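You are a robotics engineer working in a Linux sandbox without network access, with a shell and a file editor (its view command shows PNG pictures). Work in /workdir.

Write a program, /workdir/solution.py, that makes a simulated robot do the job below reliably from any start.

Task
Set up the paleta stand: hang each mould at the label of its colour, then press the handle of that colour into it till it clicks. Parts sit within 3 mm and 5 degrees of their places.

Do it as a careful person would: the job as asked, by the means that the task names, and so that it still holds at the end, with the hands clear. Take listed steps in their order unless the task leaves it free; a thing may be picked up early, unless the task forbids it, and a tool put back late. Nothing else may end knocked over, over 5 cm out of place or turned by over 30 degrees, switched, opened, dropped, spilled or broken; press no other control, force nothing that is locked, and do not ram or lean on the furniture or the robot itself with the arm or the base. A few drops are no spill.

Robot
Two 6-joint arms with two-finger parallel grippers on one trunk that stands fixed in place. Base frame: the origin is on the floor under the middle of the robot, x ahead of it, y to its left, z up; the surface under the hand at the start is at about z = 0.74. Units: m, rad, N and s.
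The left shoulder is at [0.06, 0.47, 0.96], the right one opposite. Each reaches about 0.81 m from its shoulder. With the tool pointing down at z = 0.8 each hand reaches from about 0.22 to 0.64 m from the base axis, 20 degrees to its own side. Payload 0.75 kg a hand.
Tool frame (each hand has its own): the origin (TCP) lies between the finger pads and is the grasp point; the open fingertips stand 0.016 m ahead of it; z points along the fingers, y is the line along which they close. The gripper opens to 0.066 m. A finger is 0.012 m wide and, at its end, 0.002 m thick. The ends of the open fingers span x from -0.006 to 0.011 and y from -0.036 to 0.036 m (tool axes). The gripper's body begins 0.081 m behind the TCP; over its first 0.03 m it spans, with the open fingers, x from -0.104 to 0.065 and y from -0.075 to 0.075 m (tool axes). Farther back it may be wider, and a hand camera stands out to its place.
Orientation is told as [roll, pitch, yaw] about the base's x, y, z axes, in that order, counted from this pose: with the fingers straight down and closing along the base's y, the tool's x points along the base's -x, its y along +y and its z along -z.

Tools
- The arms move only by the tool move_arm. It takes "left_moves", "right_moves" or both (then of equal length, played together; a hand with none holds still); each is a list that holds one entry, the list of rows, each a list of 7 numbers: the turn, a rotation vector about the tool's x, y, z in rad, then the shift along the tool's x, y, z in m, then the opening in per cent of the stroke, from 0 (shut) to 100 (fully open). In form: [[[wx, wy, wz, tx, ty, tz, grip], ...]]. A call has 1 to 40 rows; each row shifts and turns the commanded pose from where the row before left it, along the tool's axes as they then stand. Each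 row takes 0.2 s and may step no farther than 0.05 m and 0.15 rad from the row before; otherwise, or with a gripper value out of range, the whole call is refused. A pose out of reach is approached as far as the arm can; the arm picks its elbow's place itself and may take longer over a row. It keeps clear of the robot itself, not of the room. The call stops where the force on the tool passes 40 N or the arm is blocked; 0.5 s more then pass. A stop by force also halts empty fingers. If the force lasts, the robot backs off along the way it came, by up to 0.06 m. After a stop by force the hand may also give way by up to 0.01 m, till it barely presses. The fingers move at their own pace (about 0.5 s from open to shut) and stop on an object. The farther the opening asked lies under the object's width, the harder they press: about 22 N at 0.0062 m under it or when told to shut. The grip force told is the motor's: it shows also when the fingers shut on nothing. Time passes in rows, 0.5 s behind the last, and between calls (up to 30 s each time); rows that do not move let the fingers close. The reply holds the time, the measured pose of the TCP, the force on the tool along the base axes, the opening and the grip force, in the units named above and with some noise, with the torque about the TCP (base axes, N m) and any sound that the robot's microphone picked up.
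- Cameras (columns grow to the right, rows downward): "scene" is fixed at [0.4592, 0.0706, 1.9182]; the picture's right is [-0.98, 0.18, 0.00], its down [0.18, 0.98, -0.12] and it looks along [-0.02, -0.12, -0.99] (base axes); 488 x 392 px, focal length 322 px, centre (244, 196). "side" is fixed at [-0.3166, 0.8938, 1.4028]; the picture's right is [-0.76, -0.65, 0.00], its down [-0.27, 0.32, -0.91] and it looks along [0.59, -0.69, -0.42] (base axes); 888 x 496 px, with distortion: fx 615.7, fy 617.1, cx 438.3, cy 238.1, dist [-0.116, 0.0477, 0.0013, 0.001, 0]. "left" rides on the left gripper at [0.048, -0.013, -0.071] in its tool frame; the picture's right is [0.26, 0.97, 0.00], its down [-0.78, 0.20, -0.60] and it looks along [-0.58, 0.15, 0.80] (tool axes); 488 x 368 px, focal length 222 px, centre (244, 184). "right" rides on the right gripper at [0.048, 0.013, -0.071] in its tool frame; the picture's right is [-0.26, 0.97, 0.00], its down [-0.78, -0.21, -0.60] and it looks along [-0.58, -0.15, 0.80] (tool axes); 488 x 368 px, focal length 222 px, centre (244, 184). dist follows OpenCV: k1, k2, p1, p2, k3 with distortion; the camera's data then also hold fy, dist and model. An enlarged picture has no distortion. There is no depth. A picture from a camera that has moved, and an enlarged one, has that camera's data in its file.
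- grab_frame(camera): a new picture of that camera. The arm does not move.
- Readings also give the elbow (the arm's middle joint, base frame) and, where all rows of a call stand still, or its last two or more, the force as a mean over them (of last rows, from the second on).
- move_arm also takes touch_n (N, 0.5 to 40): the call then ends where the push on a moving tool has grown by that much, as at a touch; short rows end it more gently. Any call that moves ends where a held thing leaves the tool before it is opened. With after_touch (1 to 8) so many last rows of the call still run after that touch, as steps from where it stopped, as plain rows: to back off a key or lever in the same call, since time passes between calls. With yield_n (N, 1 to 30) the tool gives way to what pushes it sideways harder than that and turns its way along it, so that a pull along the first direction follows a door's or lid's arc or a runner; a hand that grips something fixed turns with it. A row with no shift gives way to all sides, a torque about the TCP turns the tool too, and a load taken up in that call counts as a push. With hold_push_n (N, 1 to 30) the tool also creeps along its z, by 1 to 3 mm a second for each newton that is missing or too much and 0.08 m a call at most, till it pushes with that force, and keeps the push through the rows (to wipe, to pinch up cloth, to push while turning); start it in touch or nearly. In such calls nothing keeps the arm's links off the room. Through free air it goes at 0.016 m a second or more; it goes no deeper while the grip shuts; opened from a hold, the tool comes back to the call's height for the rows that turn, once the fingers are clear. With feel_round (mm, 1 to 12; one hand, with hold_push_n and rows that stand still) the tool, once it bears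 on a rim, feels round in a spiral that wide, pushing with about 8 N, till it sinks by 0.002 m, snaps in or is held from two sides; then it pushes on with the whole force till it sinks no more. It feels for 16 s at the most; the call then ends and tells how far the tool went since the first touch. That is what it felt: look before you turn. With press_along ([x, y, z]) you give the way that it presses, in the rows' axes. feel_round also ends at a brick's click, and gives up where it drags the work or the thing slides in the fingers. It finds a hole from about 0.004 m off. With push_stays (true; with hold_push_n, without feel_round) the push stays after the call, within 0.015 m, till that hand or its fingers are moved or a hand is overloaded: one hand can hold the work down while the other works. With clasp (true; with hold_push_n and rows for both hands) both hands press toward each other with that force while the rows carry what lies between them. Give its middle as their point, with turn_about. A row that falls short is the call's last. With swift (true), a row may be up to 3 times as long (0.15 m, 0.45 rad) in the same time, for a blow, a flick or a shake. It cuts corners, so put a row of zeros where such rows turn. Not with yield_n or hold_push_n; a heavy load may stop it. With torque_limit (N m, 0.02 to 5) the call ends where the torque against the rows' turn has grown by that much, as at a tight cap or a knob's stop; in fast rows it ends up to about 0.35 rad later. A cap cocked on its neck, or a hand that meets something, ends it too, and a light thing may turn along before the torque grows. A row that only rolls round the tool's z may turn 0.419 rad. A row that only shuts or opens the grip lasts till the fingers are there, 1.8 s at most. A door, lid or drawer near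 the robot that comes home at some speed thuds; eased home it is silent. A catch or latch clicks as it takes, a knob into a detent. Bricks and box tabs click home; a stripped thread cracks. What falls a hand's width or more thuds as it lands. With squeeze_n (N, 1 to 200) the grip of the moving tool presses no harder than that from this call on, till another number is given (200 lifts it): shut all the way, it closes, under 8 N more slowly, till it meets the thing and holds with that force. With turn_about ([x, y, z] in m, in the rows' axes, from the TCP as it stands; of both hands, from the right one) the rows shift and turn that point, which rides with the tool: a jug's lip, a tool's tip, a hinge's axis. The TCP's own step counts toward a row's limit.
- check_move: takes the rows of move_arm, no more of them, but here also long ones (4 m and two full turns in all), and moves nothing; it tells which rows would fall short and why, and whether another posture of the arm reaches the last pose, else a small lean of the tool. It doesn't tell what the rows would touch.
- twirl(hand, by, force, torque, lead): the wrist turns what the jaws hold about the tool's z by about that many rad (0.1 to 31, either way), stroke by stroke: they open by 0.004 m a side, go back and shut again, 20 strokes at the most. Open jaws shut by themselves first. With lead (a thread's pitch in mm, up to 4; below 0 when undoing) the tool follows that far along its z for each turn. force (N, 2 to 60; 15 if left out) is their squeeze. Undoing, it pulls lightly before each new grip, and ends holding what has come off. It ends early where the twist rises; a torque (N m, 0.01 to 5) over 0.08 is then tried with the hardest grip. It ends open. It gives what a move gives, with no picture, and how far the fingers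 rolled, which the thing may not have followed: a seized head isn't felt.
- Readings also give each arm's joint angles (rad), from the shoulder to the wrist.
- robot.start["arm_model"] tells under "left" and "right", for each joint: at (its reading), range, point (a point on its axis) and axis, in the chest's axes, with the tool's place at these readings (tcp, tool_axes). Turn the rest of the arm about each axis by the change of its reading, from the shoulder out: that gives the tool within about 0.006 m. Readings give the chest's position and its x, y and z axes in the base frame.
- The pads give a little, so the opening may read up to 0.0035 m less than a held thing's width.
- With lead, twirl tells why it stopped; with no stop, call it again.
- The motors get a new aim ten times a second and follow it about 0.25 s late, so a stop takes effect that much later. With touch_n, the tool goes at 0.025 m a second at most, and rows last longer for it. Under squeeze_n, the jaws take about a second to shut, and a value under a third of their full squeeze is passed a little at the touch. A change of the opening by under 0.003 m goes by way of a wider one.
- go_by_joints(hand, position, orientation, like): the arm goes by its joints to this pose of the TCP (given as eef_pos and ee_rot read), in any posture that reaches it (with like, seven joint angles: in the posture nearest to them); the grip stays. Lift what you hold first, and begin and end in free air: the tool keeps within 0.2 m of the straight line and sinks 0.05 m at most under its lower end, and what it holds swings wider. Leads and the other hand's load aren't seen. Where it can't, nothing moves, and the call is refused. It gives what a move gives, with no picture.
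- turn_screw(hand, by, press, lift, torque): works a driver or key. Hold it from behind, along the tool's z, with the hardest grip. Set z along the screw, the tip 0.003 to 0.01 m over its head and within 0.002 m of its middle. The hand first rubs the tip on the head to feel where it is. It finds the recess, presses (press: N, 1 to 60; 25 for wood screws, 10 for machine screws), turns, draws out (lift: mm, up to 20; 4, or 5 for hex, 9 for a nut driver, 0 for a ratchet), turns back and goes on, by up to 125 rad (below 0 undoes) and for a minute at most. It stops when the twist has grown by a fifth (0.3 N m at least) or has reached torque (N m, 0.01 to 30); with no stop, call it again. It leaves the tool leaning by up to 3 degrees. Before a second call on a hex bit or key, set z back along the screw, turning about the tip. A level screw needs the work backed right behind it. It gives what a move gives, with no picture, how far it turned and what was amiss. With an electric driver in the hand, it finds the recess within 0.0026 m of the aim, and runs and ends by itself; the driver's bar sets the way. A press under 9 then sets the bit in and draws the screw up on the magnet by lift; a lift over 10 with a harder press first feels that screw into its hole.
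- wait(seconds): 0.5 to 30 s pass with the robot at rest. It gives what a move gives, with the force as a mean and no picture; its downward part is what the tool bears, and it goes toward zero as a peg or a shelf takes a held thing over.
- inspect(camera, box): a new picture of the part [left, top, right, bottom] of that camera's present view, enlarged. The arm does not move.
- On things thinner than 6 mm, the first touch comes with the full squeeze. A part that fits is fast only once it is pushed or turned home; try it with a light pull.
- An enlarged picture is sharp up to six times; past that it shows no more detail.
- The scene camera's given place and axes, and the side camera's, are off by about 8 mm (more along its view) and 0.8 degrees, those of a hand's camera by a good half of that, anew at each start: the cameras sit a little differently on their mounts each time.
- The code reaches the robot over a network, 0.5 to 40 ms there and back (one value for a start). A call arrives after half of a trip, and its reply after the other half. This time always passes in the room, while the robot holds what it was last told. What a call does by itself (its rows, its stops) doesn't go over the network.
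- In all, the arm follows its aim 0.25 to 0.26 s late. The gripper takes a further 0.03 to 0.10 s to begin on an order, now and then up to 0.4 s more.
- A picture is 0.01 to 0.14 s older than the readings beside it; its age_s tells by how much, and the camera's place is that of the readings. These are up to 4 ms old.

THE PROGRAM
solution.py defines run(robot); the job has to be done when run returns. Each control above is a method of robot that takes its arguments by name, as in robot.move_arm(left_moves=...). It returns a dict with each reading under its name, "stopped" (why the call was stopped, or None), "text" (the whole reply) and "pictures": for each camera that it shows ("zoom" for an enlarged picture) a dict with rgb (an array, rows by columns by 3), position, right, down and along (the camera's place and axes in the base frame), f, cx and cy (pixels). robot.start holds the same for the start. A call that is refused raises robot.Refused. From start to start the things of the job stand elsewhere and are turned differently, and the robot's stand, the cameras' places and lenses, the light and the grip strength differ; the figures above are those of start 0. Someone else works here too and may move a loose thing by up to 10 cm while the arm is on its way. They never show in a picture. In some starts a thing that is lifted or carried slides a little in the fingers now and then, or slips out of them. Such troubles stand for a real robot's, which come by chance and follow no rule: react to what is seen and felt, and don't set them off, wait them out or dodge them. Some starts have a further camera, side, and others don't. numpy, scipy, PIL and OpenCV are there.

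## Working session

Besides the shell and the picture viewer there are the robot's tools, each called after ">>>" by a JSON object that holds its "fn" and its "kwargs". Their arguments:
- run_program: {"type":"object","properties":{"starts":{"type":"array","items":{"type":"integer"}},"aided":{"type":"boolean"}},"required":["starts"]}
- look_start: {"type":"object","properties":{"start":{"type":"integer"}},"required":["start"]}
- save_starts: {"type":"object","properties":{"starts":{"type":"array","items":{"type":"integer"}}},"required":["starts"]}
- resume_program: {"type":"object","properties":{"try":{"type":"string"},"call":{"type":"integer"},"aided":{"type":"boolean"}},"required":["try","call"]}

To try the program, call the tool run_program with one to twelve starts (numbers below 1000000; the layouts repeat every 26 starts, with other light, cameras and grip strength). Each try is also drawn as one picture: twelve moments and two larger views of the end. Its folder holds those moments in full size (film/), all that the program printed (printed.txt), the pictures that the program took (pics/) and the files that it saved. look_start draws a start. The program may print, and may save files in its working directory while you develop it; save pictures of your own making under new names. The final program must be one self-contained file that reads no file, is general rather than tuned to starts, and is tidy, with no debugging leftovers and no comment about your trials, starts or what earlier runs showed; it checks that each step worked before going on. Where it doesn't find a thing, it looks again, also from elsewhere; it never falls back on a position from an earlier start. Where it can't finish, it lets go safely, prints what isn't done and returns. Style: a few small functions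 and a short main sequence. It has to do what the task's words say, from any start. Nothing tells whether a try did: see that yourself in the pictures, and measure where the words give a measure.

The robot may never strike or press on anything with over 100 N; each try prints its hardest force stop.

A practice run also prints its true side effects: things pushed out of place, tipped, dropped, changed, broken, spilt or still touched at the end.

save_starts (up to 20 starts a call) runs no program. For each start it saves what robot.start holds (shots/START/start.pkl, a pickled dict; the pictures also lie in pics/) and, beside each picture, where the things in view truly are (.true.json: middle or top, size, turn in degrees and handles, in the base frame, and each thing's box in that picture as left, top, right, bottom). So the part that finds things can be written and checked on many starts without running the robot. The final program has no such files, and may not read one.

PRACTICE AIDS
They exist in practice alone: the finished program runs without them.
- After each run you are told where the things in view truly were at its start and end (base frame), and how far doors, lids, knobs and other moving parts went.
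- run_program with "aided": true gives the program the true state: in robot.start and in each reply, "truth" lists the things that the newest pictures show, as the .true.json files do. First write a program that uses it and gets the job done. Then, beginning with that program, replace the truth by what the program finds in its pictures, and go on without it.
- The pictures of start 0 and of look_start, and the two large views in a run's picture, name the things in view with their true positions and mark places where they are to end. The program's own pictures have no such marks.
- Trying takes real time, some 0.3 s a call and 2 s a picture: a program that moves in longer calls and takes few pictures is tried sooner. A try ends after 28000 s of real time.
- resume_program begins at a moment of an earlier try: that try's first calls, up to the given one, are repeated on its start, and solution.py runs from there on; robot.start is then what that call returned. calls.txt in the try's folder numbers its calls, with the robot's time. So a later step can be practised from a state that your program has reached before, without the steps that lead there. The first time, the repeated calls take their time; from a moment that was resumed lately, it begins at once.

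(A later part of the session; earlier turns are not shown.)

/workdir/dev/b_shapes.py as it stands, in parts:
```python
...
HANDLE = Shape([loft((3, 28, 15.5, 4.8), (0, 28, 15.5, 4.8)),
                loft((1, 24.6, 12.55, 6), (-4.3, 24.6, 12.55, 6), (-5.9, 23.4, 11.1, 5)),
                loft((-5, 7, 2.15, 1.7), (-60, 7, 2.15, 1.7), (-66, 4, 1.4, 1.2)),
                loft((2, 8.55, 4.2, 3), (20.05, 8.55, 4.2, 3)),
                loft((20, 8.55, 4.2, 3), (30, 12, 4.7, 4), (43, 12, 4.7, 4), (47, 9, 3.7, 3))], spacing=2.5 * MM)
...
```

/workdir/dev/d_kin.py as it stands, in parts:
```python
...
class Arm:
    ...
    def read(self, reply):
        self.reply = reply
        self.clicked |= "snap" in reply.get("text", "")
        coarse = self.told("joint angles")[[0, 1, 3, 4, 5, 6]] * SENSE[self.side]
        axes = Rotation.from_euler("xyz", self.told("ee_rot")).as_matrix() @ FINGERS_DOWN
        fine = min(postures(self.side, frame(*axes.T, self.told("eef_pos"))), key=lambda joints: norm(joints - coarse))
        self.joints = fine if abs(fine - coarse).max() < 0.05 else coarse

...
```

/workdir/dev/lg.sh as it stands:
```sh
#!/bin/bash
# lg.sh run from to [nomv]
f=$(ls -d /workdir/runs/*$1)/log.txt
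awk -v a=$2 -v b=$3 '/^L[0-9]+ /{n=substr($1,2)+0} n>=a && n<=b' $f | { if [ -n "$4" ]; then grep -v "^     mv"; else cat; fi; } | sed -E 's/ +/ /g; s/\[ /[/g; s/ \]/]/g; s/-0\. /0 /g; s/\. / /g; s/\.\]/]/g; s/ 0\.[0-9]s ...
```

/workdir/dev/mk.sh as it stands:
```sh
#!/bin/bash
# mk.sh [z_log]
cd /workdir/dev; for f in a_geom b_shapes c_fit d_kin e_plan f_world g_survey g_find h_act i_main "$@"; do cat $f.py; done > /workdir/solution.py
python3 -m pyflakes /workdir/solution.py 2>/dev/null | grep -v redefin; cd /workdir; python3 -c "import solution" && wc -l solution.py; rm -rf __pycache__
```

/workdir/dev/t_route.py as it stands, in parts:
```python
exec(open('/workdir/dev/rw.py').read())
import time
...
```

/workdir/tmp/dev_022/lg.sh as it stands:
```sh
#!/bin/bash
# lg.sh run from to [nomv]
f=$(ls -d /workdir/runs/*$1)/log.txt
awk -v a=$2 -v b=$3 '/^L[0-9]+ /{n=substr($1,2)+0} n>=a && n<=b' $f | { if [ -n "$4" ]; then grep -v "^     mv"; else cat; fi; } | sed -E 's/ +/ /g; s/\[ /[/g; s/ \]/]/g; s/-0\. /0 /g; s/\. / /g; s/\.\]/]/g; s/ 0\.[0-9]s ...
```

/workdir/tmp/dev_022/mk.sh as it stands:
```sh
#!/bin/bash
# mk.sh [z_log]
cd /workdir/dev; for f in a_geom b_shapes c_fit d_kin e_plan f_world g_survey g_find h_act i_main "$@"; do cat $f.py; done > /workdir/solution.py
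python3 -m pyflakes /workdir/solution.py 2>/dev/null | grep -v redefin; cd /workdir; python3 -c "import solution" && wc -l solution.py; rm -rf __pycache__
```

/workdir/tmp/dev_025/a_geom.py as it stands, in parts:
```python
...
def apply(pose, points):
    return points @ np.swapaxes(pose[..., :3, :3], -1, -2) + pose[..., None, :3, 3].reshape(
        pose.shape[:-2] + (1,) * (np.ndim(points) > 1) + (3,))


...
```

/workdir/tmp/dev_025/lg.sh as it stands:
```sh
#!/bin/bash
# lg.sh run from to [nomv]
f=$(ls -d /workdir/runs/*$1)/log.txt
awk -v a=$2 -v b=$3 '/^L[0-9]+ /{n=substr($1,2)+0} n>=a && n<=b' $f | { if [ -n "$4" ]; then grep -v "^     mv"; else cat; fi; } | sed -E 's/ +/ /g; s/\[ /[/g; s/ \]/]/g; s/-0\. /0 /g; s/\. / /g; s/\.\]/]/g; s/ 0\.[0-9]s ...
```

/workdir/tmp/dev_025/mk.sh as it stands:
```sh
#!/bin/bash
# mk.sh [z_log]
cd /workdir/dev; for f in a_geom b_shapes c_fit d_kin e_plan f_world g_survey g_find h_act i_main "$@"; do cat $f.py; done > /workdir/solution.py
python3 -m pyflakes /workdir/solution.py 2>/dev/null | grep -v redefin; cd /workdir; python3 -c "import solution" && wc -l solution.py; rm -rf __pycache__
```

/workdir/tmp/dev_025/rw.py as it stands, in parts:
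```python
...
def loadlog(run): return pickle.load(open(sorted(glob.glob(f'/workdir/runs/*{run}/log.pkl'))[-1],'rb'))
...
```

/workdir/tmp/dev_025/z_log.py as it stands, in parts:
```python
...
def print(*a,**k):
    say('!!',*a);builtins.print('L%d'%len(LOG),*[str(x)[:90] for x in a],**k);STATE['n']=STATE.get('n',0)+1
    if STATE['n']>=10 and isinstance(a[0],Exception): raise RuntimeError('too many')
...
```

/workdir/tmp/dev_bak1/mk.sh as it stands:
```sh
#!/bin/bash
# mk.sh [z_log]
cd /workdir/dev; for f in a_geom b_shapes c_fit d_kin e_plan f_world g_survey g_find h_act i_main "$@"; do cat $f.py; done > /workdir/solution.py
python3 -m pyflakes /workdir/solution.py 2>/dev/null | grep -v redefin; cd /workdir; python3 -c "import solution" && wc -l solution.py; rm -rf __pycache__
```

```bash
cd /workdir/dev; python3 - <<'EOF'
exec(open('/workdir/dev/rw.py').read())
np.set_printoptions(precision=1,suppress=True,linewidth=200)
for run,name,rng in (('026_start70','white handle',range(97,107)),('026_start8','yellow handle',range(93,98))):
    L=loadlog(run)
    for n in rng:
        r=L[n];t={t['name']:t for t in r['truth'] or []}.get(name.replace(' ',' paleta '))
        P=r['poses'][name]
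        print(n,t and (np.array(t['centre'])*1000,round(t['tilt']),round(t['turn']) if 'turn' in t else list(t)), P is not None and (apply(P,HANDLE.centre)*1000,np.degrees(Rotation.from_matrix(P[:3,:3]).as_euler('ZYZ'))))
EOF
python3 show.py 026_start70 98 102 103 105
```

```text
97 (array([ 449., -455.,  756.]), 90, ['name', 'centre', 'size', 'yaw', 'tilt', 'foot_top_z']) (array([ 436.6, -457.2,  762.2]), array([-133. ,   95.6,  -35.7]))
98 (array([ 449., -455.,  756.]), 90, ['name', 'centre', 'size', 'yaw', 'tilt', 'foot_top_z']) (array([ 437.7, -460.1,  761.9]), array([-137.5,   95.9,  -59. ]))
99 None (array([ 437.1, -458. ,  760.8]), array([-133.4,   93.8,  -59.2]))
100 (array([ 449., -455.,  756.]), 90, ['name', 'centre', 'size', 'yaw', 'tilt', 'foot_top_z']) (array([ 438.5, -459. ,  756.9]), array([-133.9,   92.5,  -61.4]))
101 (array([ 449., -455.,  756.]), 90, ['name', 'centre', 'size', 'yaw', 'tilt', 'foot_top_z']) (array([ 438.8, -459.1,  755.8]), array([-133.9,   92.2,  -63.9]))
102 (array([ 449., -455.,  756.]), 90, ['name', 'centre', 'size', 'yaw', 'tilt', 'foot_top_z']) (array([ 438.8, -459.1,  755.8]), array([-133.9,   92.2,  -65.5]))
103 (array([ 449., -455.,  756.]), 90, ['name', 'centre', 'size', 'yaw', 'tilt', 'foot_top_z']) (array([ 438.8, -458.6,  755.8]), array([-134.2,   90.1,  -88.3]))
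104 None (array([ 438.6, -459.3,  755.7]), array([-134.2,   90.3,  -88.3]))
105 (array([ 449., -455.,  756.]), 90, ['name', 'centre', 'size', 'yaw', 'tilt', 'foot_top_z']) (array([ 438.4, -459.3,  756.1]), array([-134.4,   90. ,  -88.6]))
106 (array([ 449., -455.,  756.]), 90, ['name', 'centre', 'size', 'yaw', 'tilt', 'foot_top_z']) (array([ 438.2, -459.3,  756.6]), array([-134.4,   89.9,  -89.1]))
93 (array([ 564., -245.,  756.]), 90, ['name', 'centre', 'size', 'yaw', 'tilt', 'foot_top_z']) (array([ 555.8, -240.7,  756.4]), array([-27.2,  90.1,  40.3]))
94 (array([ 564., -245.,  756.]), 90, ['name', 'centre', 'size', 'yaw', 'tilt', 'foot_top_z']) (array([ 556. , -240.4,  757.7]), array([-27.2,  89.9,  41.7]))
95 (array([ 564., -245.,  756.]), 90, ['name', 'centre', 'size', 'yaw', 'tilt', 'foot_top_z']) (array([ 555.6, -241.8,  757.1]), array([-27.8,  90.2,  77. ]))
96 None (array([ 556. , -240.5,  757. ]), array([-27.6,  90.1,  77.9]))
97 (array([ 564., -245.,  756.]), 90, ['name', 'centre', 'size', 'yaw', 'tilt', 'foot_top_z']) (array([ 555.9, -241. ,  755.4]), array([-27.5,  90.3,  79.5]))
```

View /workdir/tmp/a.png

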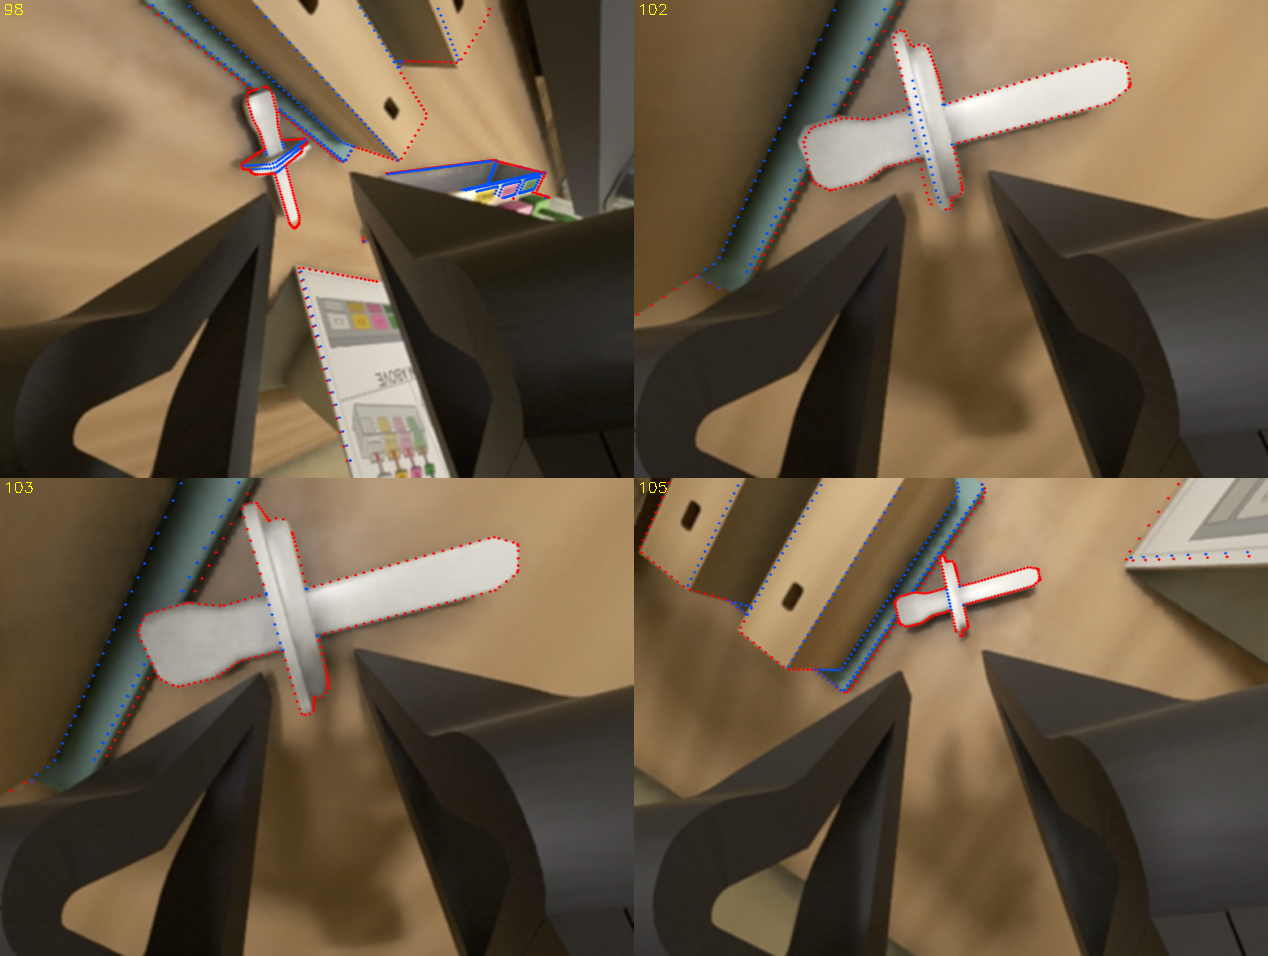

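```bash
cd /workdir/dev; ./mk.sh z_log; ls ../runs | grep -E '^02[2-6]' | tr '\n' ' '
```

```text
1791 solution.py
022_start1 022_start2 022_start3 022_start4 023_start10 023_start11 023_start12 023_start5 023_start6 023_start7 023_start8 023_start9 024_start10 025_start13 025_start14 025_start15 025_start16 025_start17 025_start18 025_start19 025_start20 025_start21 025_start22 026_start0 026_start10 026_start100 026_start126 026_start17 026_start20 026_start23 026_start24 026_start25 026_start6 026_start70 026_start8 
```

>>> {"fn": "run_program", "kwargs": {"starts": [52,53,54,55,56,57,58,59,60,61,62,63], "aided": true}}

```text
start 52: the program ran to its end; ended at 459 s after 413 calls; force stops 0; side effects: none; picture: runs/027_start52/film.png
truly, at the start (base frame, m): paleta stand middle [0.503, -0.073, 0.779], turned -107.0 degrees; green paleta mould middle [0.528, 0.238, 0.765], turned -73.0 degrees; pink paleta mould middle [0.486, 0.376, 0.765], turned -73.0 degrees; yellow paleta mould middle [0.55, 0.169, 0.765], turned -73.0 degrees; white paleta mould middle [0.507, 0.307, 0.765], turned -73.0 degrees; green paleta handle middle [0.367, -0.535, 0.758], turned 112.0 degrees; pink paleta handle middle [0.652, -0.406, 0.758], turned -71.0 degrees; yellow paleta handle middle [0.405, -0.293, 0.758], turned -31.0 degrees; white paleta handle middle [0.521, -0.351, 0.816], turned -85.0 degrees; mould board middle [0.518, 0.273, 0.748], turned -73.0 degrees; handle holder middle [0.485, -0.4, 0.78], turned -85.0 degrees
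truly, at the end (base frame, m): paleta stand middle [0.503, -0.073, 0.779], turned -107.0 degrees; green paleta mould middle [0.534, 0.028, 0.796], turned 73.0 degrees; pink paleta mould middle [0.513, -0.041, 0.796], turned 73.0 degrees; yellow paleta mould middle [0.493, -0.108, 0.796], turned 73.0 degrees; white paleta mould middle [0.473, -0.174, 0.796], turned 74.0 degrees; green paleta handle middle [0.534, 0.028, 0.831], turned -107.0 degrees; pink paleta handle middle [0.513, -0.041, 0.831], turned -107.0 degrees; yellow paleta handle middle [0.493, -0.108, 0.831], turned 73.0 degrees; white paleta handle middle [0.473, -0.174, 0.831], turned 74.0 degrees
gml-6 pml-6 yml-7> ymr-3 wml-7> wmr-3 ghr-7> ghr0 yhr-7> yhr1 whr2 phr-10> phl-3 | looks 127 cpu 85 real 948

start 53: the program ran to its end; ended at 467 s after 445 calls; force stops 0; side effects: none; picture: runs/027_start53/film.png
truly, at the start (base frame, m): paleta stand middle [0.49, -0.039, 0.779], turned -78.0 degrees; green paleta mould middle [0.464, 0.244, 0.765], turned -92.0 degrees; pink paleta mould middle [0.47, 0.388, 0.765], turned -92.0 degrees; yellow paleta mould middle [0.461, 0.173, 0.765], turned -92.0 degrees; white paleta mould middle [0.467, 0.316, 0.765], turned -92.0 degrees; green paleta handle middle [0.375, -0.425, 0.796], turned 113.0 degrees; pink paleta handle middle [0.585, -0.328, 0.758], turned -34.0 degrees; yellow paleta handle middle [0.324, -0.287, 0.758], turned 9.0 degrees; white paleta handle middle [0.494, -0.306, 0.816], turned -88.0 degrees; handle holder middle [0.456, -0.352, 0.78], turned -88.0 degrees; mould board middle [0.465, 0.28, 0.748], turned -92.0 degrees; paleta leaflet middle [0.731, -0.007, 0.873], turned -89.0 degrees
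truly, at the end (base frame, m): paleta stand middle [0.49, -0.039, 0.779], turned -78.0 degrees; green paleta mould middle [0.468, 0.064, 0.796], turned 103.0 degrees; pink paleta mould middle [0.484, -0.004, 0.796], turned 102.0 degrees; yellow paleta mould middle [0.499, -0.073, 0.796], turned 102.0 degrees; white paleta mould middle [0.512, -0.142, 0.796], turned 103.0 degrees; green paleta handle middle [0.468, 0.064, 0.831], turned 103.0 degrees; pink paleta handle middle [0.484, -0.004, 0.831], turned -77.0 degrees; yellow paleta handle middle [0.499, -0.073, 0.831], turned -77.0 degrees; white paleta handle middle [0.512, -0.142, 0.831], turned 103.0 degrees
L45 the white mould is not where it was
L62 the white mould is not seen in the hand
L64 the right arm was stopped: stopped in row 1 (right hand): the held thing left the tool; th
L82 the right arm fell short
gml-3 pml-8 yml-7> ymr-3 wml-7> wml-7> wmr-3 wmr-3 ghr-1 phr-9> phr-1 yhr-2 whr2 | looks 127 cpu 84 real 1003

start 54: the program ran to its end; ended at 407 s after 348 calls; force stops 0; side effects: none; picture: runs/027_start54/film.png
truly, at the start (base frame, m): paleta stand middle [0.448, 0.0, 0.779], turned -90.0 degrees; green paleta mould middle [0.386, 0.3, 0.765], turned -107.0 degrees; pink paleta mould middle [0.429, 0.437, 0.765], turned -107.0 degrees; yellow paleta mould middle [0.364, 0.231, 0.765], turned -107.0 degrees; white paleta mould middle [0.408, 0.369, 0.765], turned -107.0 degrees; green paleta handle middle [0.281, -0.268, 0.754], turned -93.0 degrees; pink paleta handle middle [0.438, -0.345, 0.816], turned -90.0 degrees; yellow paleta handle middle [0.4, -0.206, 0.762], turned 161.0 degrees; white paleta handle middle [0.539, -0.187, 0.758], turned 44.0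 degrees; handle holder middle [0.398, -0.3, 0.78], turned -90.0 degrees; mould board middle [0.397, 0.334, 0.748], turned -107.0 degrees; paleta leaflet middle [0.672, -0.035, 0.873], turned -82.0 degrees
truly, at the end (base frame, m): paleta stand middle [0.448, 0.0, 0.779], turned -90.0 degrees; green paleta mould middle [0.448, 0.106, 0.796], turned 90.0 degrees; pink paleta mould middle [0.448, 0.036, 0.796], turned 90.0 degrees; yellow paleta mould middle [0.449, -0.034, 0.796], turned 90.0 degrees; white paleta mould middle [0.449, -0.104, 0.796], turned 90.0 degrees; green paleta handle middle [0.448, 0.106, 0.831], turned -90.0 degrees; pink paleta handle middle [0.448, 0.036, 0.831], turned -90.0 degrees; yellow paleta handle middle [0.449, -0.034, 0.831], turned 90.0 degrees; white paleta handle middle [0.449, -0.104, 0.831], turned 90.0 degrees
gml-4 pml-6 yml-6 wml-7> wmr-3 ghr-7> ghl1 phr2 yhr-8 whr-8> whr-1 | looks 106 cpu 73 real 883

start 55: the program ran to its end; ended at 420 s after 382 calls; force stops 0; side effects: none; picture: runs/027_start55/film.png
truly, at the start (base frame, m): paleta stand middle [0.498, -0.004, 0.779], turned -96.0 degrees; green paleta mould middle [0.443, 0.296, 0.765], turned -87.0 degrees; pink paleta mould middle [0.435, 0.439, 0.765], turned -87.0 degrees; yellow paleta mould middle [0.447, 0.224, 0.765], turned -87.0 degrees; white paleta mould middle [0.439, 0.367, 0.765], turned -87.0 degrees; green paleta handle middle [0.302, -0.436, 0.758], turned 140.0 degrees; pink paleta handle middle [0.611, -0.359, 0.758], turned -120.0 degrees; yellow paleta handle middle [0.37, -0.252, 0.816], turned -79.0 degrees; white paleta handle middle [0.531, -0.249, 0.758], turned -140.0 degrees; handle holder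 middle [0.418, -0.289, 0.78], turned -79.0 degrees; mould board middle [0.441, 0.331, 0.748], turned -87.0 degrees
truly, at the end (base frame, m): paleta stand middle [0.499, -0.004, 0.779], turned -96.0 degrees; green paleta mould middle [0.508, 0.1, 0.796], turned 85.0 degrees; pink paleta mould middle [0.503, 0.032, 0.796], turned 85.0 degrees; yellow paleta mould middle [0.495, -0.038, 0.796], turned 84.0 degrees; white paleta mould middle [0.488, -0.109, 0.796], turned 86.0 degrees; green paleta handle middle [0.508, 0.1, 0.831], turned -95.0 degrees; pink paleta handle middle [0.503, 0.032, 0.831], turned -95.0 degrees; yellow paleta handle middle [0.495, -0.038, 0.831], turned 84.0 degrees; white paleta handle middle [0.488, -0.109, 0.831], turned 86.0 degrees
gml-3 pml-6 yml-4 wml-7> wmr-3 ghr-7> ghl1 phr-8> phr1 yhr2 whr-8> whr-2 | looks 117 cpu 72 real 881

start 56: the program ran to its end; ended at 512 s after 451 calls; force stops 1, the hardest at 46 N; side effects: none; picture: runs/027_start56/film.png
truly, at the start (base frame, m): paleta stand middle [0.559, 0.007, 0.779], turned -77.0 degrees; green paleta mould middle [0.501, 0.29, 0.765], turned -89.0 degrees; pink paleta mould middle [0.498, 0.434, 0.765], turned -89.0 degrees; yellow paleta mould middle [0.502, 0.218, 0.765], turned -89.0 degrees; white paleta mould middle [0.499, 0.362, 0.765], turned -89.0 degrees; green paleta handle middle [0.453, -0.32, 0.816], turned -90.0 degrees; pink paleta handle middle [0.631, -0.275, 0.758], turned -83.0 degrees; yellow paleta handle middle [0.475, -0.144, 0.758], turned -70.0 degrees; white paleta handle middle [0.628, -0.214, 0.758], turned 133.0 degrees; handle holder middle [0.493, -0.275, 0.78], turned -90.0 degrees; mould board middle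 [0.5, 0.326, 0.748], turned -89.0 degrees
truly, at the end (base frame, m): paleta stand middle [0.559, 0.007, 0.779], turned -77.0 degrees; green paleta mould middle [0.537, 0.109, 0.796], turned 103.0 degrees; pink paleta mould middle [0.552, 0.042, 0.796], turned 103.0 degrees; yellow paleta mould middle [0.568, -0.027, 0.796], turned 103.0 degrees; white paleta mould middle [0.583, -0.095, 0.796], turned 103.0 degrees; green paleta handle middle [0.537, 0.109, 0.831], turned 103.0 degrees; pink paleta handle middle [0.552, 0.042, 0.831], turned 103.0 degrees; yellow paleta handle middle [0.568, -0.027, 0.831], turned -77.0 degrees; white paleta handle middle [0.583, -0.095, 0.831], turned 102.0 degrees
L33 the right arm was stopped: stopped in row 9 (right hand): the force on the tool passed its
gml-3 pml-8 yml-7> ymr-3 ymr-3 wml-7> wmr-3 ghr-3> ghl1 yhr-9> yhr-4 whr-10> whr-1 phr-11> phr-4 | looks 135 cpu 98 real 1084

start 57: the program ran to its end; ended at 377 s after 329 calls; force stops 0; side effects: none; picture: runs/027_start57/film.png
truly, at the start (base frame, m): paleta stand middle [0.419, -0.099, 0.779], turned -87.0 degrees; green paleta mould middle [0.44, 0.195, 0.765], turned -96.0 degrees; pink paleta mould middle [0.456, 0.338, 0.765], turned -96.0 degrees; yellow paleta mould middle [0.433, 0.123, 0.765], turned -96.0 degrees; white paleta mould middle [0.448, 0.267, 0.765], turned -96.0 degrees; green paleta handle middle [0.314, -0.453, 0.816], turned -108.0 degrees; pink paleta handle middle [0.523, -0.473, 0.758], turned -4.0 degrees; yellow paleta handle middle [0.282, -0.306, 0.758], turned -175.0 degrees; white paleta handle middle [0.412, -0.331, 0.797], turned 163.0 degrees; mould board middle [0.444, 0.231, 0.748],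 turned -96.0 degrees; handle holder middle [0.366, -0.422, 0.78], turned -108.0 degrees; paleta leaflet middle [0.679, -0.105, 0.873], turned -98.0 degrees
truly, at the end (base frame, m): paleta stand middle [0.419, -0.099, 0.779], turned -87.0 degrees; green paleta mould middle [0.414, 0.006, 0.796], turned 92.0 degrees; pink paleta mould middle [0.418, -0.063, 0.796], turned 93.0 degrees; yellow paleta mould middle [0.422, -0.133, 0.796], turned 93.0 degrees; white paleta mould middle [0.425, -0.203, 0.796], turned 94.0 degrees; green paleta handle middle [0.414, 0.006, 0.831], turned 93.0 degrees; pink paleta handle middle [0.418, -0.063, 0.831], turned 93.0 degrees; yellow paleta handle middle [0.422, -0.133, 0.831], turned 93.0 degrees; white paleta handle middle [0.425, -0.203, 0.831], turned 94.0 degrees; handle holder middle [0.366, -0.422, 0.78], turned -108.0 degrees
gml-3 pml-8 yml-7> ymr-4 wml-8> wmr-3 ghr2 phr-3 yhr-2 whr2 | looks 100 cpu 64 real 843

start 58: the program ran to its end; ended at 473 s after 428 calls; force stops 0; side effects: none; picture: runs/027_start58/film.png
truly, at the start (base frame, m): paleta stand middle [0.51, -0.043, 0.779], turned 105.0 degrees; green paleta mould middle [0.449, 0.24, 0.765], turned -88.0 degrees; pink paleta mould middle [0.443, 0.384, 0.765], turned -88.0 degrees; yellow paleta mould middle [0.451, 0.168, 0.765], turned -88.0 degrees; white paleta mould middle [0.446, 0.312, 0.765], turned -88.0 degrees; green paleta handle middle [0.387, -0.422, 0.816], turned -76.0 degrees; pink paleta handle middle [0.548, -0.407, 0.756], turned 76.0 degrees; yellow paleta handle middle [0.365, -0.334, 0.816], turned -76.0 degrees; white paleta handle middle [0.613, -0.307, 0.758], turned 61.0 degrees; mould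 board middle [0.447, 0.276, 0.748], turned -88.0 degrees; handle holder middle [0.414, -0.368, 0.78], turned -76.0 degrees; paleta leaflet middle [0.734, -0.022, 0.873], turned -92.0 degrees
truly, at the end (base frame, m): paleta stand middle [0.51, -0.043, 0.779], turned 105.0 degrees; green paleta mould middle [0.537, -0.144, 0.796], turned 105.0 degrees; pink paleta mould middle [0.519, -0.077, 0.796], turned 105.0 degrees; yellow paleta mould middle [0.502, -0.009, 0.796], turned 105.0 degrees; white paleta mould middle [0.485, 0.058, 0.796], turned 105.0 degrees; green paleta handle middle [0.537, -0.144, 0.831], turned -75.0 degrees; pink paleta handle middle [0.519, -0.077, 0.831], turned -76.0 degrees; yellow paleta handle middle [0.502, -0.009, 0.831], turned 105.0 degrees; white paleta handle middle [0.485, 0.058, 0.831], turned -75.0 degrees
gml-7> gmr-0 yml-5> ymr-0 wml-5 pml-9> pmr-5 ghr2 phr-7> phr1 yhr2 whr-8> whl1 | looks 127 cpu 82 real 986

start 59: the program ran to its end; ended at 509 s after 447 calls; force stops 0; side effects: none; picture: runs/027_start59/film.png
truly, at the start (base frame, m): paleta stand middle [0.403, -0.06, 0.779], turned -82.0 degrees; green paleta mould middle [0.369, 0.252, 0.765], turned -80.0 degrees; pink paleta mould middle [0.345, 0.394, 0.765], turned -80.0 degrees; yellow paleta mould middle [0.381, 0.181, 0.765], turned -80.0 degrees; white paleta mould middle [0.357, 0.323, 0.765], turned -80.0 degrees; green paleta handle middle [0.296, -0.504, 0.758], turned -23.0 degrees; pink paleta handle middle [0.399, -0.497, 0.758], turned -112.0 degrees; yellow paleta handle middle [0.258, -0.305, 0.758], turned -102.0 degrees; white paleta handle middle [0.452, -0.3, 0.816], turned -91.0 degrees; handle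 holder middle [0.411, -0.344, 0.78], turned -91.0 degrees; mould board middle [0.363, 0.288, 0.748], turned -80.0 degrees; paleta leaflet middle [0.672, -0.057, 0.873], turned -100.0 degrees
truly, at the end (base frame, m): paleta stand middle [0.403, -0.06, 0.779], turned -82.0 degrees; green paleta mould middle [0.389, 0.044, 0.796], turned 97.0 degrees; pink paleta mould middle [0.399, -0.026, 0.796], turned 98.0 degrees; yellow paleta mould middle [0.408, -0.094, 0.796], turned 98.0 degrees; white paleta mould middle [0.418, -0.163, 0.796], turned 98.0 degrees; green paleta handle middle [0.389, 0.044, 0.831], turned -83.0 degrees; pink paleta handle middle [0.399, -0.026, 0.831], turned -82.0 degrees; yellow paleta handle middle [0.408, -0.094, 0.831], turned 98.0 degrees; white paleta handle middle [0.418, -0.163, 0.831], turned -82.0 degrees
gml-3 yml-7> ymr-3 pml-10> pml-3 wml-10> wmr-3 ghr-7> ghr1 phr-7> phr1 yhr-8> yhr-3 whr2 | looks 138 cpu 112 real 1051

start 60: the program ran to its end; ended at 579 s after 539 calls; force stops 2, the hardest at 40 N; side effects: none; picture: runs/027_start60/film.png
truly, at the start (base frame, m): paleta stand middle [0.495, -0.048, 0.779], turned -73.0 degrees; green paleta mould middle [0.466, 0.252, 0.765], turned -95.0 degrees; pink paleta mould middle [0.48, 0.396, 0.765], turned -95.0 degrees; yellow paleta mould middle [0.46, 0.181, 0.765], turned -95.0 degrees; white paleta mould middle [0.473, 0.324, 0.765], turned -95.0 degrees; green paleta handle middle [0.347, -0.451, 0.764], turned -128.0 degrees; pink paleta handle middle [0.607, -0.436, 0.758], turned 120.0 degrees; yellow paleta handle middle [0.564, -0.245, 0.756], turned 63.0 degrees; white paleta handle middle [0.57, -0.365, 0.758], turned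 -21.0 degrees; mould board middle [0.47, 0.288, 0.748], turned -95.0 degrees; handle holder middle [0.446, -0.355, 0.78], turned -102.0 degrees; paleta leaflet middle [0.719, -0.024, 0.873], turned -92.0 degrees
truly, at the end (base frame, m): paleta stand middle [0.495, -0.048, 0.779], turned -73.0 degrees; green paleta mould middle [0.464, 0.053, 0.796], turned 107.0 degrees; pink paleta mould middle [0.485, -0.013, 0.796], turned 107.0 degrees; yellow paleta mould middle [0.504, -0.081, 0.796], turned 106.0 degrees; white paleta mould middle [0.525, -0.147, 0.796], turned 107.0 degrees; green paleta handle middle [0.347, -0.451, 0.764], turned -128.0 degrees; pink paleta handle middle [0.485, -0.013, 0.831], turned 107.0 degrees; yellow paleta handle middle [0.504, -0.081, 0.831], turned 107.0 degrees; white paleta handle middle [0.525, -0.147, 0.831], turned 107.0 degrees
L32 the yellow mould has slid in the fingers
L35 the yellow mould is not seen in the hand
L86 something is in the right hand's way
L118 the right arm was stopped: stopped in row 1 (right hand): the held thing left the tool; th
L132 something is in the right hand's way
L136 something is in the right hand's way
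L139 something is in the right hand's way
L140 the right arm finds no free way
L141 the right arm was stopped: stopped in row 14 (right hand): the force on the tool passed it
L142 the right arm was stopped: stopped in row 12 (right hand): the force on the tool passed it
ion.py", line 1703, in run
    print(trouble)
    ~~~~~^^^^^^^^^
  File "solution.py", line 1716, in print
    if STATE['n']>=10 and isinstance(a[0],Exception): raise RuntimeError('too many')
                                                      ^^^^^^^^^^^^^^^^^^^^^^^^^^^^^^
RuntimeError: too many

gml-4 yml-4> ymr-0 wml-7> wmr-0 pml-8> pmr-3 ymr-4 ghr-4 phr-8> phr-2 yhr-6 whr-8> whr1 ghr-4 ghr-4 ghr-4 ghr-4 ghr-4 ghr-4 | looks 142 cpu 129 real 1163

start 61: the program ran to its end; ended at 661 s after 552 calls; force stops 0; side effects: none; picture: runs/027_start61/film.png
truly, at the start (base frame, m): paleta stand middle [0.473, -0.056, 0.779], turned -116.0 degrees; green paleta mould middle [0.454, 0.246, 0.765], turned -84.0 degrees; pink paleta mould middle [0.44, 0.389, 0.765], turned -84.0 degrees; yellow paleta mould middle [0.461, 0.174, 0.765], turned -84.0 degrees; white paleta mould middle [0.447, 0.317, 0.765], turned -84.0 degrees; green paleta handle middle [0.358, -0.485, 0.758], turned 121.0 degrees; pink paleta handle middle [0.541, -0.332, 0.753], turned -128.0 degrees; yellow paleta handle middle [0.325, -0.307, 0.763], turned -161.0 degrees; white paleta handle middle [0.462, -0.289, 0.816], turned -90.0 degrees; mould board middle [0.45, 0.282, 0.748], turned -84.0 degrees; handle holder middle [0.422, -0.334, 0.78], turned -90.0 degrees; paleta leaflet middle [0.724, -0.008, 0.873], turned -93.0 degrees
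truly, at the end (base frame, m): paleta stand middle [0.473, -0.056, 0.779], turned -116.0 degrees; green paleta mould middle [0.52, 0.037, 0.796], turned 63.0 degrees; pink paleta mould middle [0.488, -0.024, 0.796], turned 63.0 degrees; yellow paleta mould middle [0.457, -0.088, 0.796], turned 63.0 degrees; white paleta mould middle [0.426, -0.15, 0.796], turned 64.0 degrees; green paleta handle middle [0.52, 0.037, 0.831], turned -117.0 degrees; pink paleta handle middle [0.488, -0.024, 0.831], turned 62.0 degrees; yellow paleta handle middle [0.457, -0.088, 0.831], turned -117.0 degrees; white paleta handle middle [0.426, -0.15, 0.831], turned 64.0 degrees
L15 the white handle is not to be seen
L34 the pink mould has slid in the fingers
L37 the pink mould is not seen in the hand
L68 the left arm fell short
L102 the right arm was stopped: stopped in row 8 (right hand): the held thing left the tool; th
L128 the right arm was stopped: stopped in row 11 (right hand): the held thing left the tool; t
gml-4 pml-6 yml-1 wml-7 pml-6 ghr-7> phr-8> phl-1 yhr-9> yhr-4 ghr-7> ghr1 yhr1 whr2 yhr-8> yhr1 | looks 157 cpu 161 real 1227

start 62: the program ran to its end; ended at 545 s after 489 calls; force stops 0; side effects: none; picture: runs/027_start62/film.png
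truly, at the start (base frame, m): paleta stand middle [0.584, -0.136, 0.779], turned -84.0 degrees; green paleta mould middle [0.498, 0.144, 0.765], turned -90.0 degrees; pink paleta mould middle [0.498, 0.288, 0.765], turned -90.0 degrees; yellow paleta mould middle [0.498, 0.072, 0.765], turned -90.0 degrees; white paleta mould middle [0.498, 0.216, 0.765], turned -90.0 degrees; green paleta handle middle [0.415, -0.483, 0.807], turned 82.0 degrees; pink paleta handle middle [0.707, -0.479, 0.758], turned 27.0 degrees; yellow paleta handle middle [0.449, -0.3, 0.758], turned -119.0 degrees; white paleta handle middle [0.618, -0.424, 0.756], turned 85.0 degrees; mould board middle [0.498, 0.18, 0.748], turned -90.0 degrees; handle holder middle [0.49, -0.453, 0.78], turned -94.0 degrees
truly, at the end (base frame, m): paleta stand middle [0.584, -0.136, 0.779], turned -84.0 degrees; green paleta mould middle [0.573, -0.03, 0.796], turned 96.0 degrees; pink paleta mould middle [0.581, -0.1, 0.796], turned 97.0 degrees; yellow paleta mould middle [0.589, -0.17, 0.796], turned 96.0 degrees; white paleta mould middle [0.596, -0.24, 0.796], turned 96.0 degrees; green paleta handle middle [0.573, -0.03, 0.831], turned -83.0 degrees; pink paleta handle middle [0.581, -0.1, 0.831], turned 97.0 degrees; yellow paleta handle middle [0.589, -0.17, 0.831], turned 97.0 degrees; white paleta handle middle [0.596, -0.24, 0.831], turned -83.0 degrees
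L92 the right hand does not get into place
gml-9> gmr-1 yml-6> ymr-0 pml-9> pmr-3 wml-9> wmr-4 ghr1 yhr-3 whr-9> whr-1 phr-12> phr-1 | looks 144 cpu 94 real 1122

start 63: the program ran to its end; ended at 500 s after 444 calls; force stops 0; side effects: none; picture: runs/027_start63/film.png
truly, at the start (base frame, m): paleta stand middle [0.419, -0.058, 0.779], turned -86.0 degrees; green paleta mould middle [0.428, 0.251, 0.765], turned -95.0 degrees; pink paleta mould middle [0.441, 0.394, 0.765], turned -95.0 degrees; yellow paleta mould middle [0.421, 0.179, 0.765], turned -95.0 degrees; white paleta mould middle [0.434, 0.322, 0.765], turned -95.0 degrees; green paleta handle middle [0.24, -0.233, 0.771], turned -154.0 degrees; pink paleta handle middle [0.506, -0.365, 0.756], turned 128.0 degrees; yellow paleta handle middle [0.258, -0.165, 0.758], turned 71.0 degrees; white paleta handle middle [0.506, -0.279, 0.756], turned -75.0 degrees; mould board middle [0.431, 0.287, 0.748], turned -95.0 degrees; handle holder middle [0.385, -0.332, 0.78], turned -92.0 degrees; paleta leaflet middle [0.672, -0.031, 0.873], turned -100.0 degrees
truly, at the end (base frame, m): paleta stand middle [0.419, -0.058, 0.779], turned -86.0 degrees; green paleta mould middle [0.411, 0.048, 0.796], turned 94.0 degrees; pink paleta mould middle [0.417, -0.023, 0.796], turned 94.0 degrees; yellow paleta mould middle [0.422, -0.092, 0.796], turned 94.0 degrees; white paleta mould middle [0.427, -0.162, 0.796], turned 94.0 degrees; green paleta handle middle [0.411, 0.048, 0.831], turned 93.0 degrees; pink paleta handle middle [0.417, -0.023, 0.831], turned 94.0 degrees; yellow paleta handle middle [0.422, -0.092, 0.831], turned -86.0 degrees; white paleta handle middle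 [0.427, -0.162, 0.831], turned 94.0 degrees
gml-3 pml-6 yml-8> ymr-5 wml-9> wmr-4 ghr-3> ghr1 phr-7> phr1 yhr-8> yhr-1 whr-10> whr-6 | looks 139 cpu 93 real 1037
```

```bash
cd /workdir/dev; W=190 ./lg.sh 027_start60 82 86; W=230 ./lg.sh 027_start60 129 142 | grep -v "^L1[34][0-9] SURVEY"; python3 show.py 027_start60 83 85 131 138
```

```text
L82 r t318 d [0.1 0.1 0 -0.2 0.2 0] st:113/113 gm:63/65 pm:84/84 wm:84/88 ym:98/98 E[-10 1 1] tilt 1/0
## pick gh r-4 w24 p75^ [334.4 -451 766.5]
 mv r 409 err [0 0.3 0.1 1.3 1.3 -0.2] q [-0.32, 0.5, 1.75, -2.77, -1.44, 0.16] F [2.4 -0.9 3.4] o45.2
L83 r t324 d [-0.7 0.3 0 -3 -4 -1.7] ho:53/84 gh:108/118 E[-13 1 3] tilt 111/110
 mv r 56 err [0.2 0.3 -0.2 0.2 -0.6 1.5] q F [1.8 -0.4 2] o45.2
L84 r t325 d [-0.2 -0.2 0.4 -0.6 -0.4 -1.5] ho:63/74 gh:100/113 E[-13 0 2] tilt 111/110
 mv r 12 err [0 0.1 0 0.5 0.6 0.8] q F [3.3 -2 2.6] o45.2
 mv r 12 err [0.2 0.2 0 -0.2 -0.9 0.7] q F [2.7 -2 3.3] o45.2
L85 r t326 d [0 -0.1 0 0.1 -0.2 -0.4] ho:62/72 gh:94/105 E[-13 -1 2] tilt 110/110
 mv r 9 err [0.1 0 -0.1 -0.1 0.2 0] q F [2.5 -0.7 2.4] o45.2
 mv r 3 err [-0.1 -0.2 -0.4 1.2 -3.1 3.8] q F [8.4 -9.6 16.7] o45.1
 mv r 4 err [0 0 0 -1.3 1.8 1.3] q F [7.3 -2.3 -5.7] o45.2
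!! something is in the right hand's way
## recover
 mv r 41 err [0 0.2 0.2 -0.1 0.7 2] q F [-2.2 1.3 -5.3] o45.2
 mv r 417 err [-66.3 -54.6 73.2 422.7 -72.4 4.4] q [-0.2, 0.08, 1.71, -1.76, -0.01, 0.37] F [4.3 -1.8 -1.1] o45.2
## pick ph r-8 w14 p112^> [595.3 -435 759.2]
 mv r 254 err [-0.3 0 0.2 -0.7 -0.4 -1.3] q [0.01, 0.56, 1.2, 0.05, 1.31, 2.69] F [-13.8 -0.5 -2.5] o39.2
L86 r t344 d [0.2 0.2 -0.2 1 1.1 -0] ho:155/168 gh:72/83 yh:115/119 wh:130/131 ph:118/120 E[-12 1 1] tilt 106/105
 mv r 119 err [0 0.2 -0.1 0.1 0 0.3] q F [3.4 -0.5 3.5] o39.2
L129 r t508 d [-0.2 0.1 0.2 -2.4 -1.3 -0.4] ho:52/83 gh:106/120 E[-13 0 2] tilt 111/110
 mv r 59 err [0.2 0 -0.2 0.3 -1.1 1.2] q F [3.7 -1.8 2.4] o45.0
L130 r t509 d [0 -0.3 0.3 -0.2 -0.2 -0.6] ho:63/74 gh:107/116 E[-13 0 2] tilt 110/110
 mv r 11 err [0.1 -0.1 0.1 0.5 -1.5 0.3] q F [3.3 -2 2.6] o45.0
 mv r 14 err [0 -0.1 0.1 -0.3 0.5 0.7] q F [3.2 -2.6 1.7] o45.0
L131 r t511 d [0 0 0.1 -0.2 0.1 -0.2] ho:65/71 gh:88/100 E[-13 -1 2] tilt 110/110
 mv r 9 err [0 -0.1 0 -0.4 -0.5 -1] q F [3.3 -2.4 3.4] o45.0
 mv r 2 err [0.1 -0.1 -0.2 1.8 -3.2 3.5] q F [5 -7.2 15] o45.1
 mv r 3 err [0.1 0.5 0 -0.7 1.7 -0.3] q F [4.3 -2.1 -5.8] o45.0
!! something is in the right hand's way
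## recover
 mv r 40 err [0.1 0.1 0.2 0.3 0.6 -0.1] q F [-2.8 1.9 -3.9] o45.0
 mv r 407 err [-0.1 -0.9 0.4 -4.8 -0.8 2] q [-0.32, -0.64, 1.85, 0.0, 2.0, -0.02] F [4.2 -1 5.8] o45.0
## pick gh r-4 w24 p75^ [334.4 -451.5 765.7]
 mv r 357 err [0.1 0 0 -1.2 3 2.6] q [-0.31, 0.49, 1.76, -2.74, -1.45, 0.15] F [3.5 -1.1 2.7] o45.0
L133 r t537 d [0.1 0 -0.1 0 0.3 0.4] ho:61/83 gh:104/117 E[-13 -1 2] tilt 110/110
 mv r 60 err [0 0.2 0 -3.4 1.7 3.4] q F [1.1 -0.3 1.9] o45.0
L134 r t538 d [-0.1 -0.1 0 0.3 -0.3 -0.5] ho:59/72 gh:103/113 E[-13 -1 2] tilt 110/110
 mv r 13 err [0.1 0 -0.1 -1.4 0.2 0.1] q F [3.4 -2.7 2.8] o45.0
 mv r 12 err [0.1 0 0 -1.4 0.2 0.1] q F [3.7 -1.1 3.5] o45.0
L135 r t540 d [0 0 0.1 0.1 -0.1 0] ho:63/74 gh:93/104 E[-13 -1 2] tilt 110/110
 mv r 9 err [0 0 0 0.1 0 -1.1] q F [3.2 -0.8 2] o45.0
 mv r 2 err [-0.1 -0.2 -0.4 1.6 -3.9 3.3] q F [8.4 -9.4 16.6] o45.0
 mv r 2 err [0 -0.3 0 0.9 0.2 0.3] q F [6.7 -2.4 -5.6] o45.0
!! something is in the right hand's way
## recover
 mv r 39 err [0.4 -0.2 0.2 -1.8 -0.4 -0.3] q F [-2.9 2.1 -4.6] o45.0
## pick gh r-4 w24 p75^ [334.3 -451.6 765.7]
 mv r 57 err [-0.2 -1 0 1.1 -0.3 2.7] q F [4.1 -2.2 -3.9] o45.0
L136 r t546 d [0 0.1 0 -0.4 0.2 0.4] ho:57/84 gh:104/120 E[-13 -1 2] tilt 110/110
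 mv r 60 err [0.3 0 0 -3.4 1.8 2.9] q F [3.2 -1.5 2.5] o45.0
L137 r t547 d [0 -0.1 0.1 0 -0.2 -0.1] ho:60/73 gh:103/111 E[-13 -1 2] tilt 110/110
 mv r 12 err [0.1 0 -0.2 -3.2 0.1 1.5] q F [3.8 -0.8 3.3] o45.0
 mv r 14 err [0.2 -0.2 -0.1 -1.6 0.8 -0.2] q F [3.6 -0.8 2.6] o45.0
L138 r t549 d [0 0 0 0.1 0 -0.3] ho:64/74 gh:90/101 E[-13 -1 2] tilt 110/110
 mv r 9 err [0.1 0 0 0.3 -0.1 -1.9] q F [3.4 -2.3 2.5] o45.0
 mv r 1 err [0.1 0 -0.1 2.3 -3.2 3.7] q F [8.1 -8.7 14.8] o45.0
 mv r 4 err [-0.1 -0.5 0.2 1.7 -0.2 1.8] q F [5.4 -0.5 -6] o45.0
!! something is in the right hand's way
## recover
 mv r 41 err [0.3 -0.2 0.2 0.4 -0.9 0.2] q F [-2.7 1.9 -5.3] o45.0
 mv r 401 err [0.4 0.6 0.4 -0.4 -2.1 -1.5] q [-0.32, -0.61, 1.85, 0.0, 2.0, -0.02] F [-2.9 1.7 -5.2] o45.0
## pick gh r-4 w24 p75^ [334.3 -451.7 765.6]
!! the right arm finds no free way
## recover
## pick gh r-4 w24 p75^ [334.3 -451.7 765.6]
 mv r 264 err [-2.6 -28.5 -156.9 29.6 -130.2 322.6] q [-0.13, -0.3, 1.79, -0.73, 0.99, 0.24] F [2.6 0.4 -1.1] o45.0 stopped in row 14 (right hand): F at 40 N (the readings are from after the stop); the commanded pose is now the m
!! the right arm was stopped: stopped in row 14 (right hand): F at 40 N (the readings are from after the stop); the commanded pose is now the measured one
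## recover
 mv r 265 err [-0.4 -0.9 -0.1 -2.3 -2.5 1.4] q [-0.32, -0.63, 1.85, -0.0, 1.99, -0.02] F [5.3 0.2 6.3] o45.0
## pick gh r-4 w24 p75^ [334.4 -451.7 765.5]
 mv r 247 err [-6.1 -20 -161.9 12.1 -121.7 331.8] q [-0.12, -0.3, 1.7, -0.64, 1.17, 0.23] F [-0.9 0.6 -1.1] o45.0 stopped in row 12 (right hand): F at 40 N (the readings are from after the stop); the commanded pose is now the m
!! the right arm was stopped: stopped in row 12 (right hand): F at 40 N (the readings are from after the stop); the commanded pose is now the measured one
Traceback (most recent call last):
 File "solution.py", line 1701, in run
 next_step(world)
 ~~~~~~~~~^^^^^^^
 File "solution.py", line 1649, in next_step
 pick(world, world.task, way)
 ~~~~^^^^^^^^^^^^^^^^^^^^^^^^
 File "solution.py", line 1778, in pick
 _pick(world,part,way)
 ~~~~~^^^^^^^^^^^^^^^^
 File "solution.py", line 1427, in pick
 approach(arm, world, lambda: part.pose @ way.grasp, lift, 0, part)
 ~~~~~~~~^^^^^^^^^^^^^^^^^^^^^^^^^^^^^^^^^^^^^^^^^^^^^^^^^^^^^^^^^^
 File "solution.py", line 1389, in approach
 travel(arm, world, joints[room(arm, joints, arm.opening, world.obstacles(), 0.035, load_points(arm)).round(4).argmax()])
 ~~~~~~^^^^^^^^^^^^^^^^^^^^^^^^^^^^^^^^^^^^^^^^^^^^^^^^^^^^^^^^^^^^^^^^^^^^^^^^^^^^^^^^^^^^^^^^^^^^^^^^^^^^^^^^^^^^^^^^^^
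 File "solution.py", line 1347, in travel
 arm.swing(route(arm, world, goal))
 ~~~~~~~~~^^^^^^^^^^^^^^^^^^^^^^^^^
 File "solution.py", line 560, in swing
 self.follow(path)
 ~~~~~~~~~~~^^^^^^
 File "solution.py", line 1769, in follow
 try: _follow(self,path)
 ~~~~~~~^^^^^^^^^^^
 File "solution.py", line 553, in follow
 self.send(aims)
 ~~~~~~~~~^^^^^^
 File "solution.py", line 536, in send
 self.check_stop()
 ~~~~~~~~~~~~~~~^^
 File "solution.py", line 520, in check_stop
 raise Trouble(f"the {self.side} arm was stopped: {self.reply['stopped']}")
<run_path>.Trouble: the right arm was stopped: stopped in row 12 (right hand): F at 40 N (the readings are from after the stop); the commanded pose is now the measured one

During handling of the above exception, another exception occurred:

Traceback (most recent call last):
 File "solution.py", line 1788, in run
 try: _run(robot)
 ~~~~^^^^^^^
 File "solution.py", line 1703, in run
 print(trouble)
 ~~~~~^^^^^^^^^
 File "solution.py", line 1716, in print
 if STATE['n']>=10 and isinstance(a[0],Exception): raise RuntimeError('too many')
 ^^^^^^^^^^^^^^^^^^^^^^^^^^^^^^
RuntimeError: too many
```

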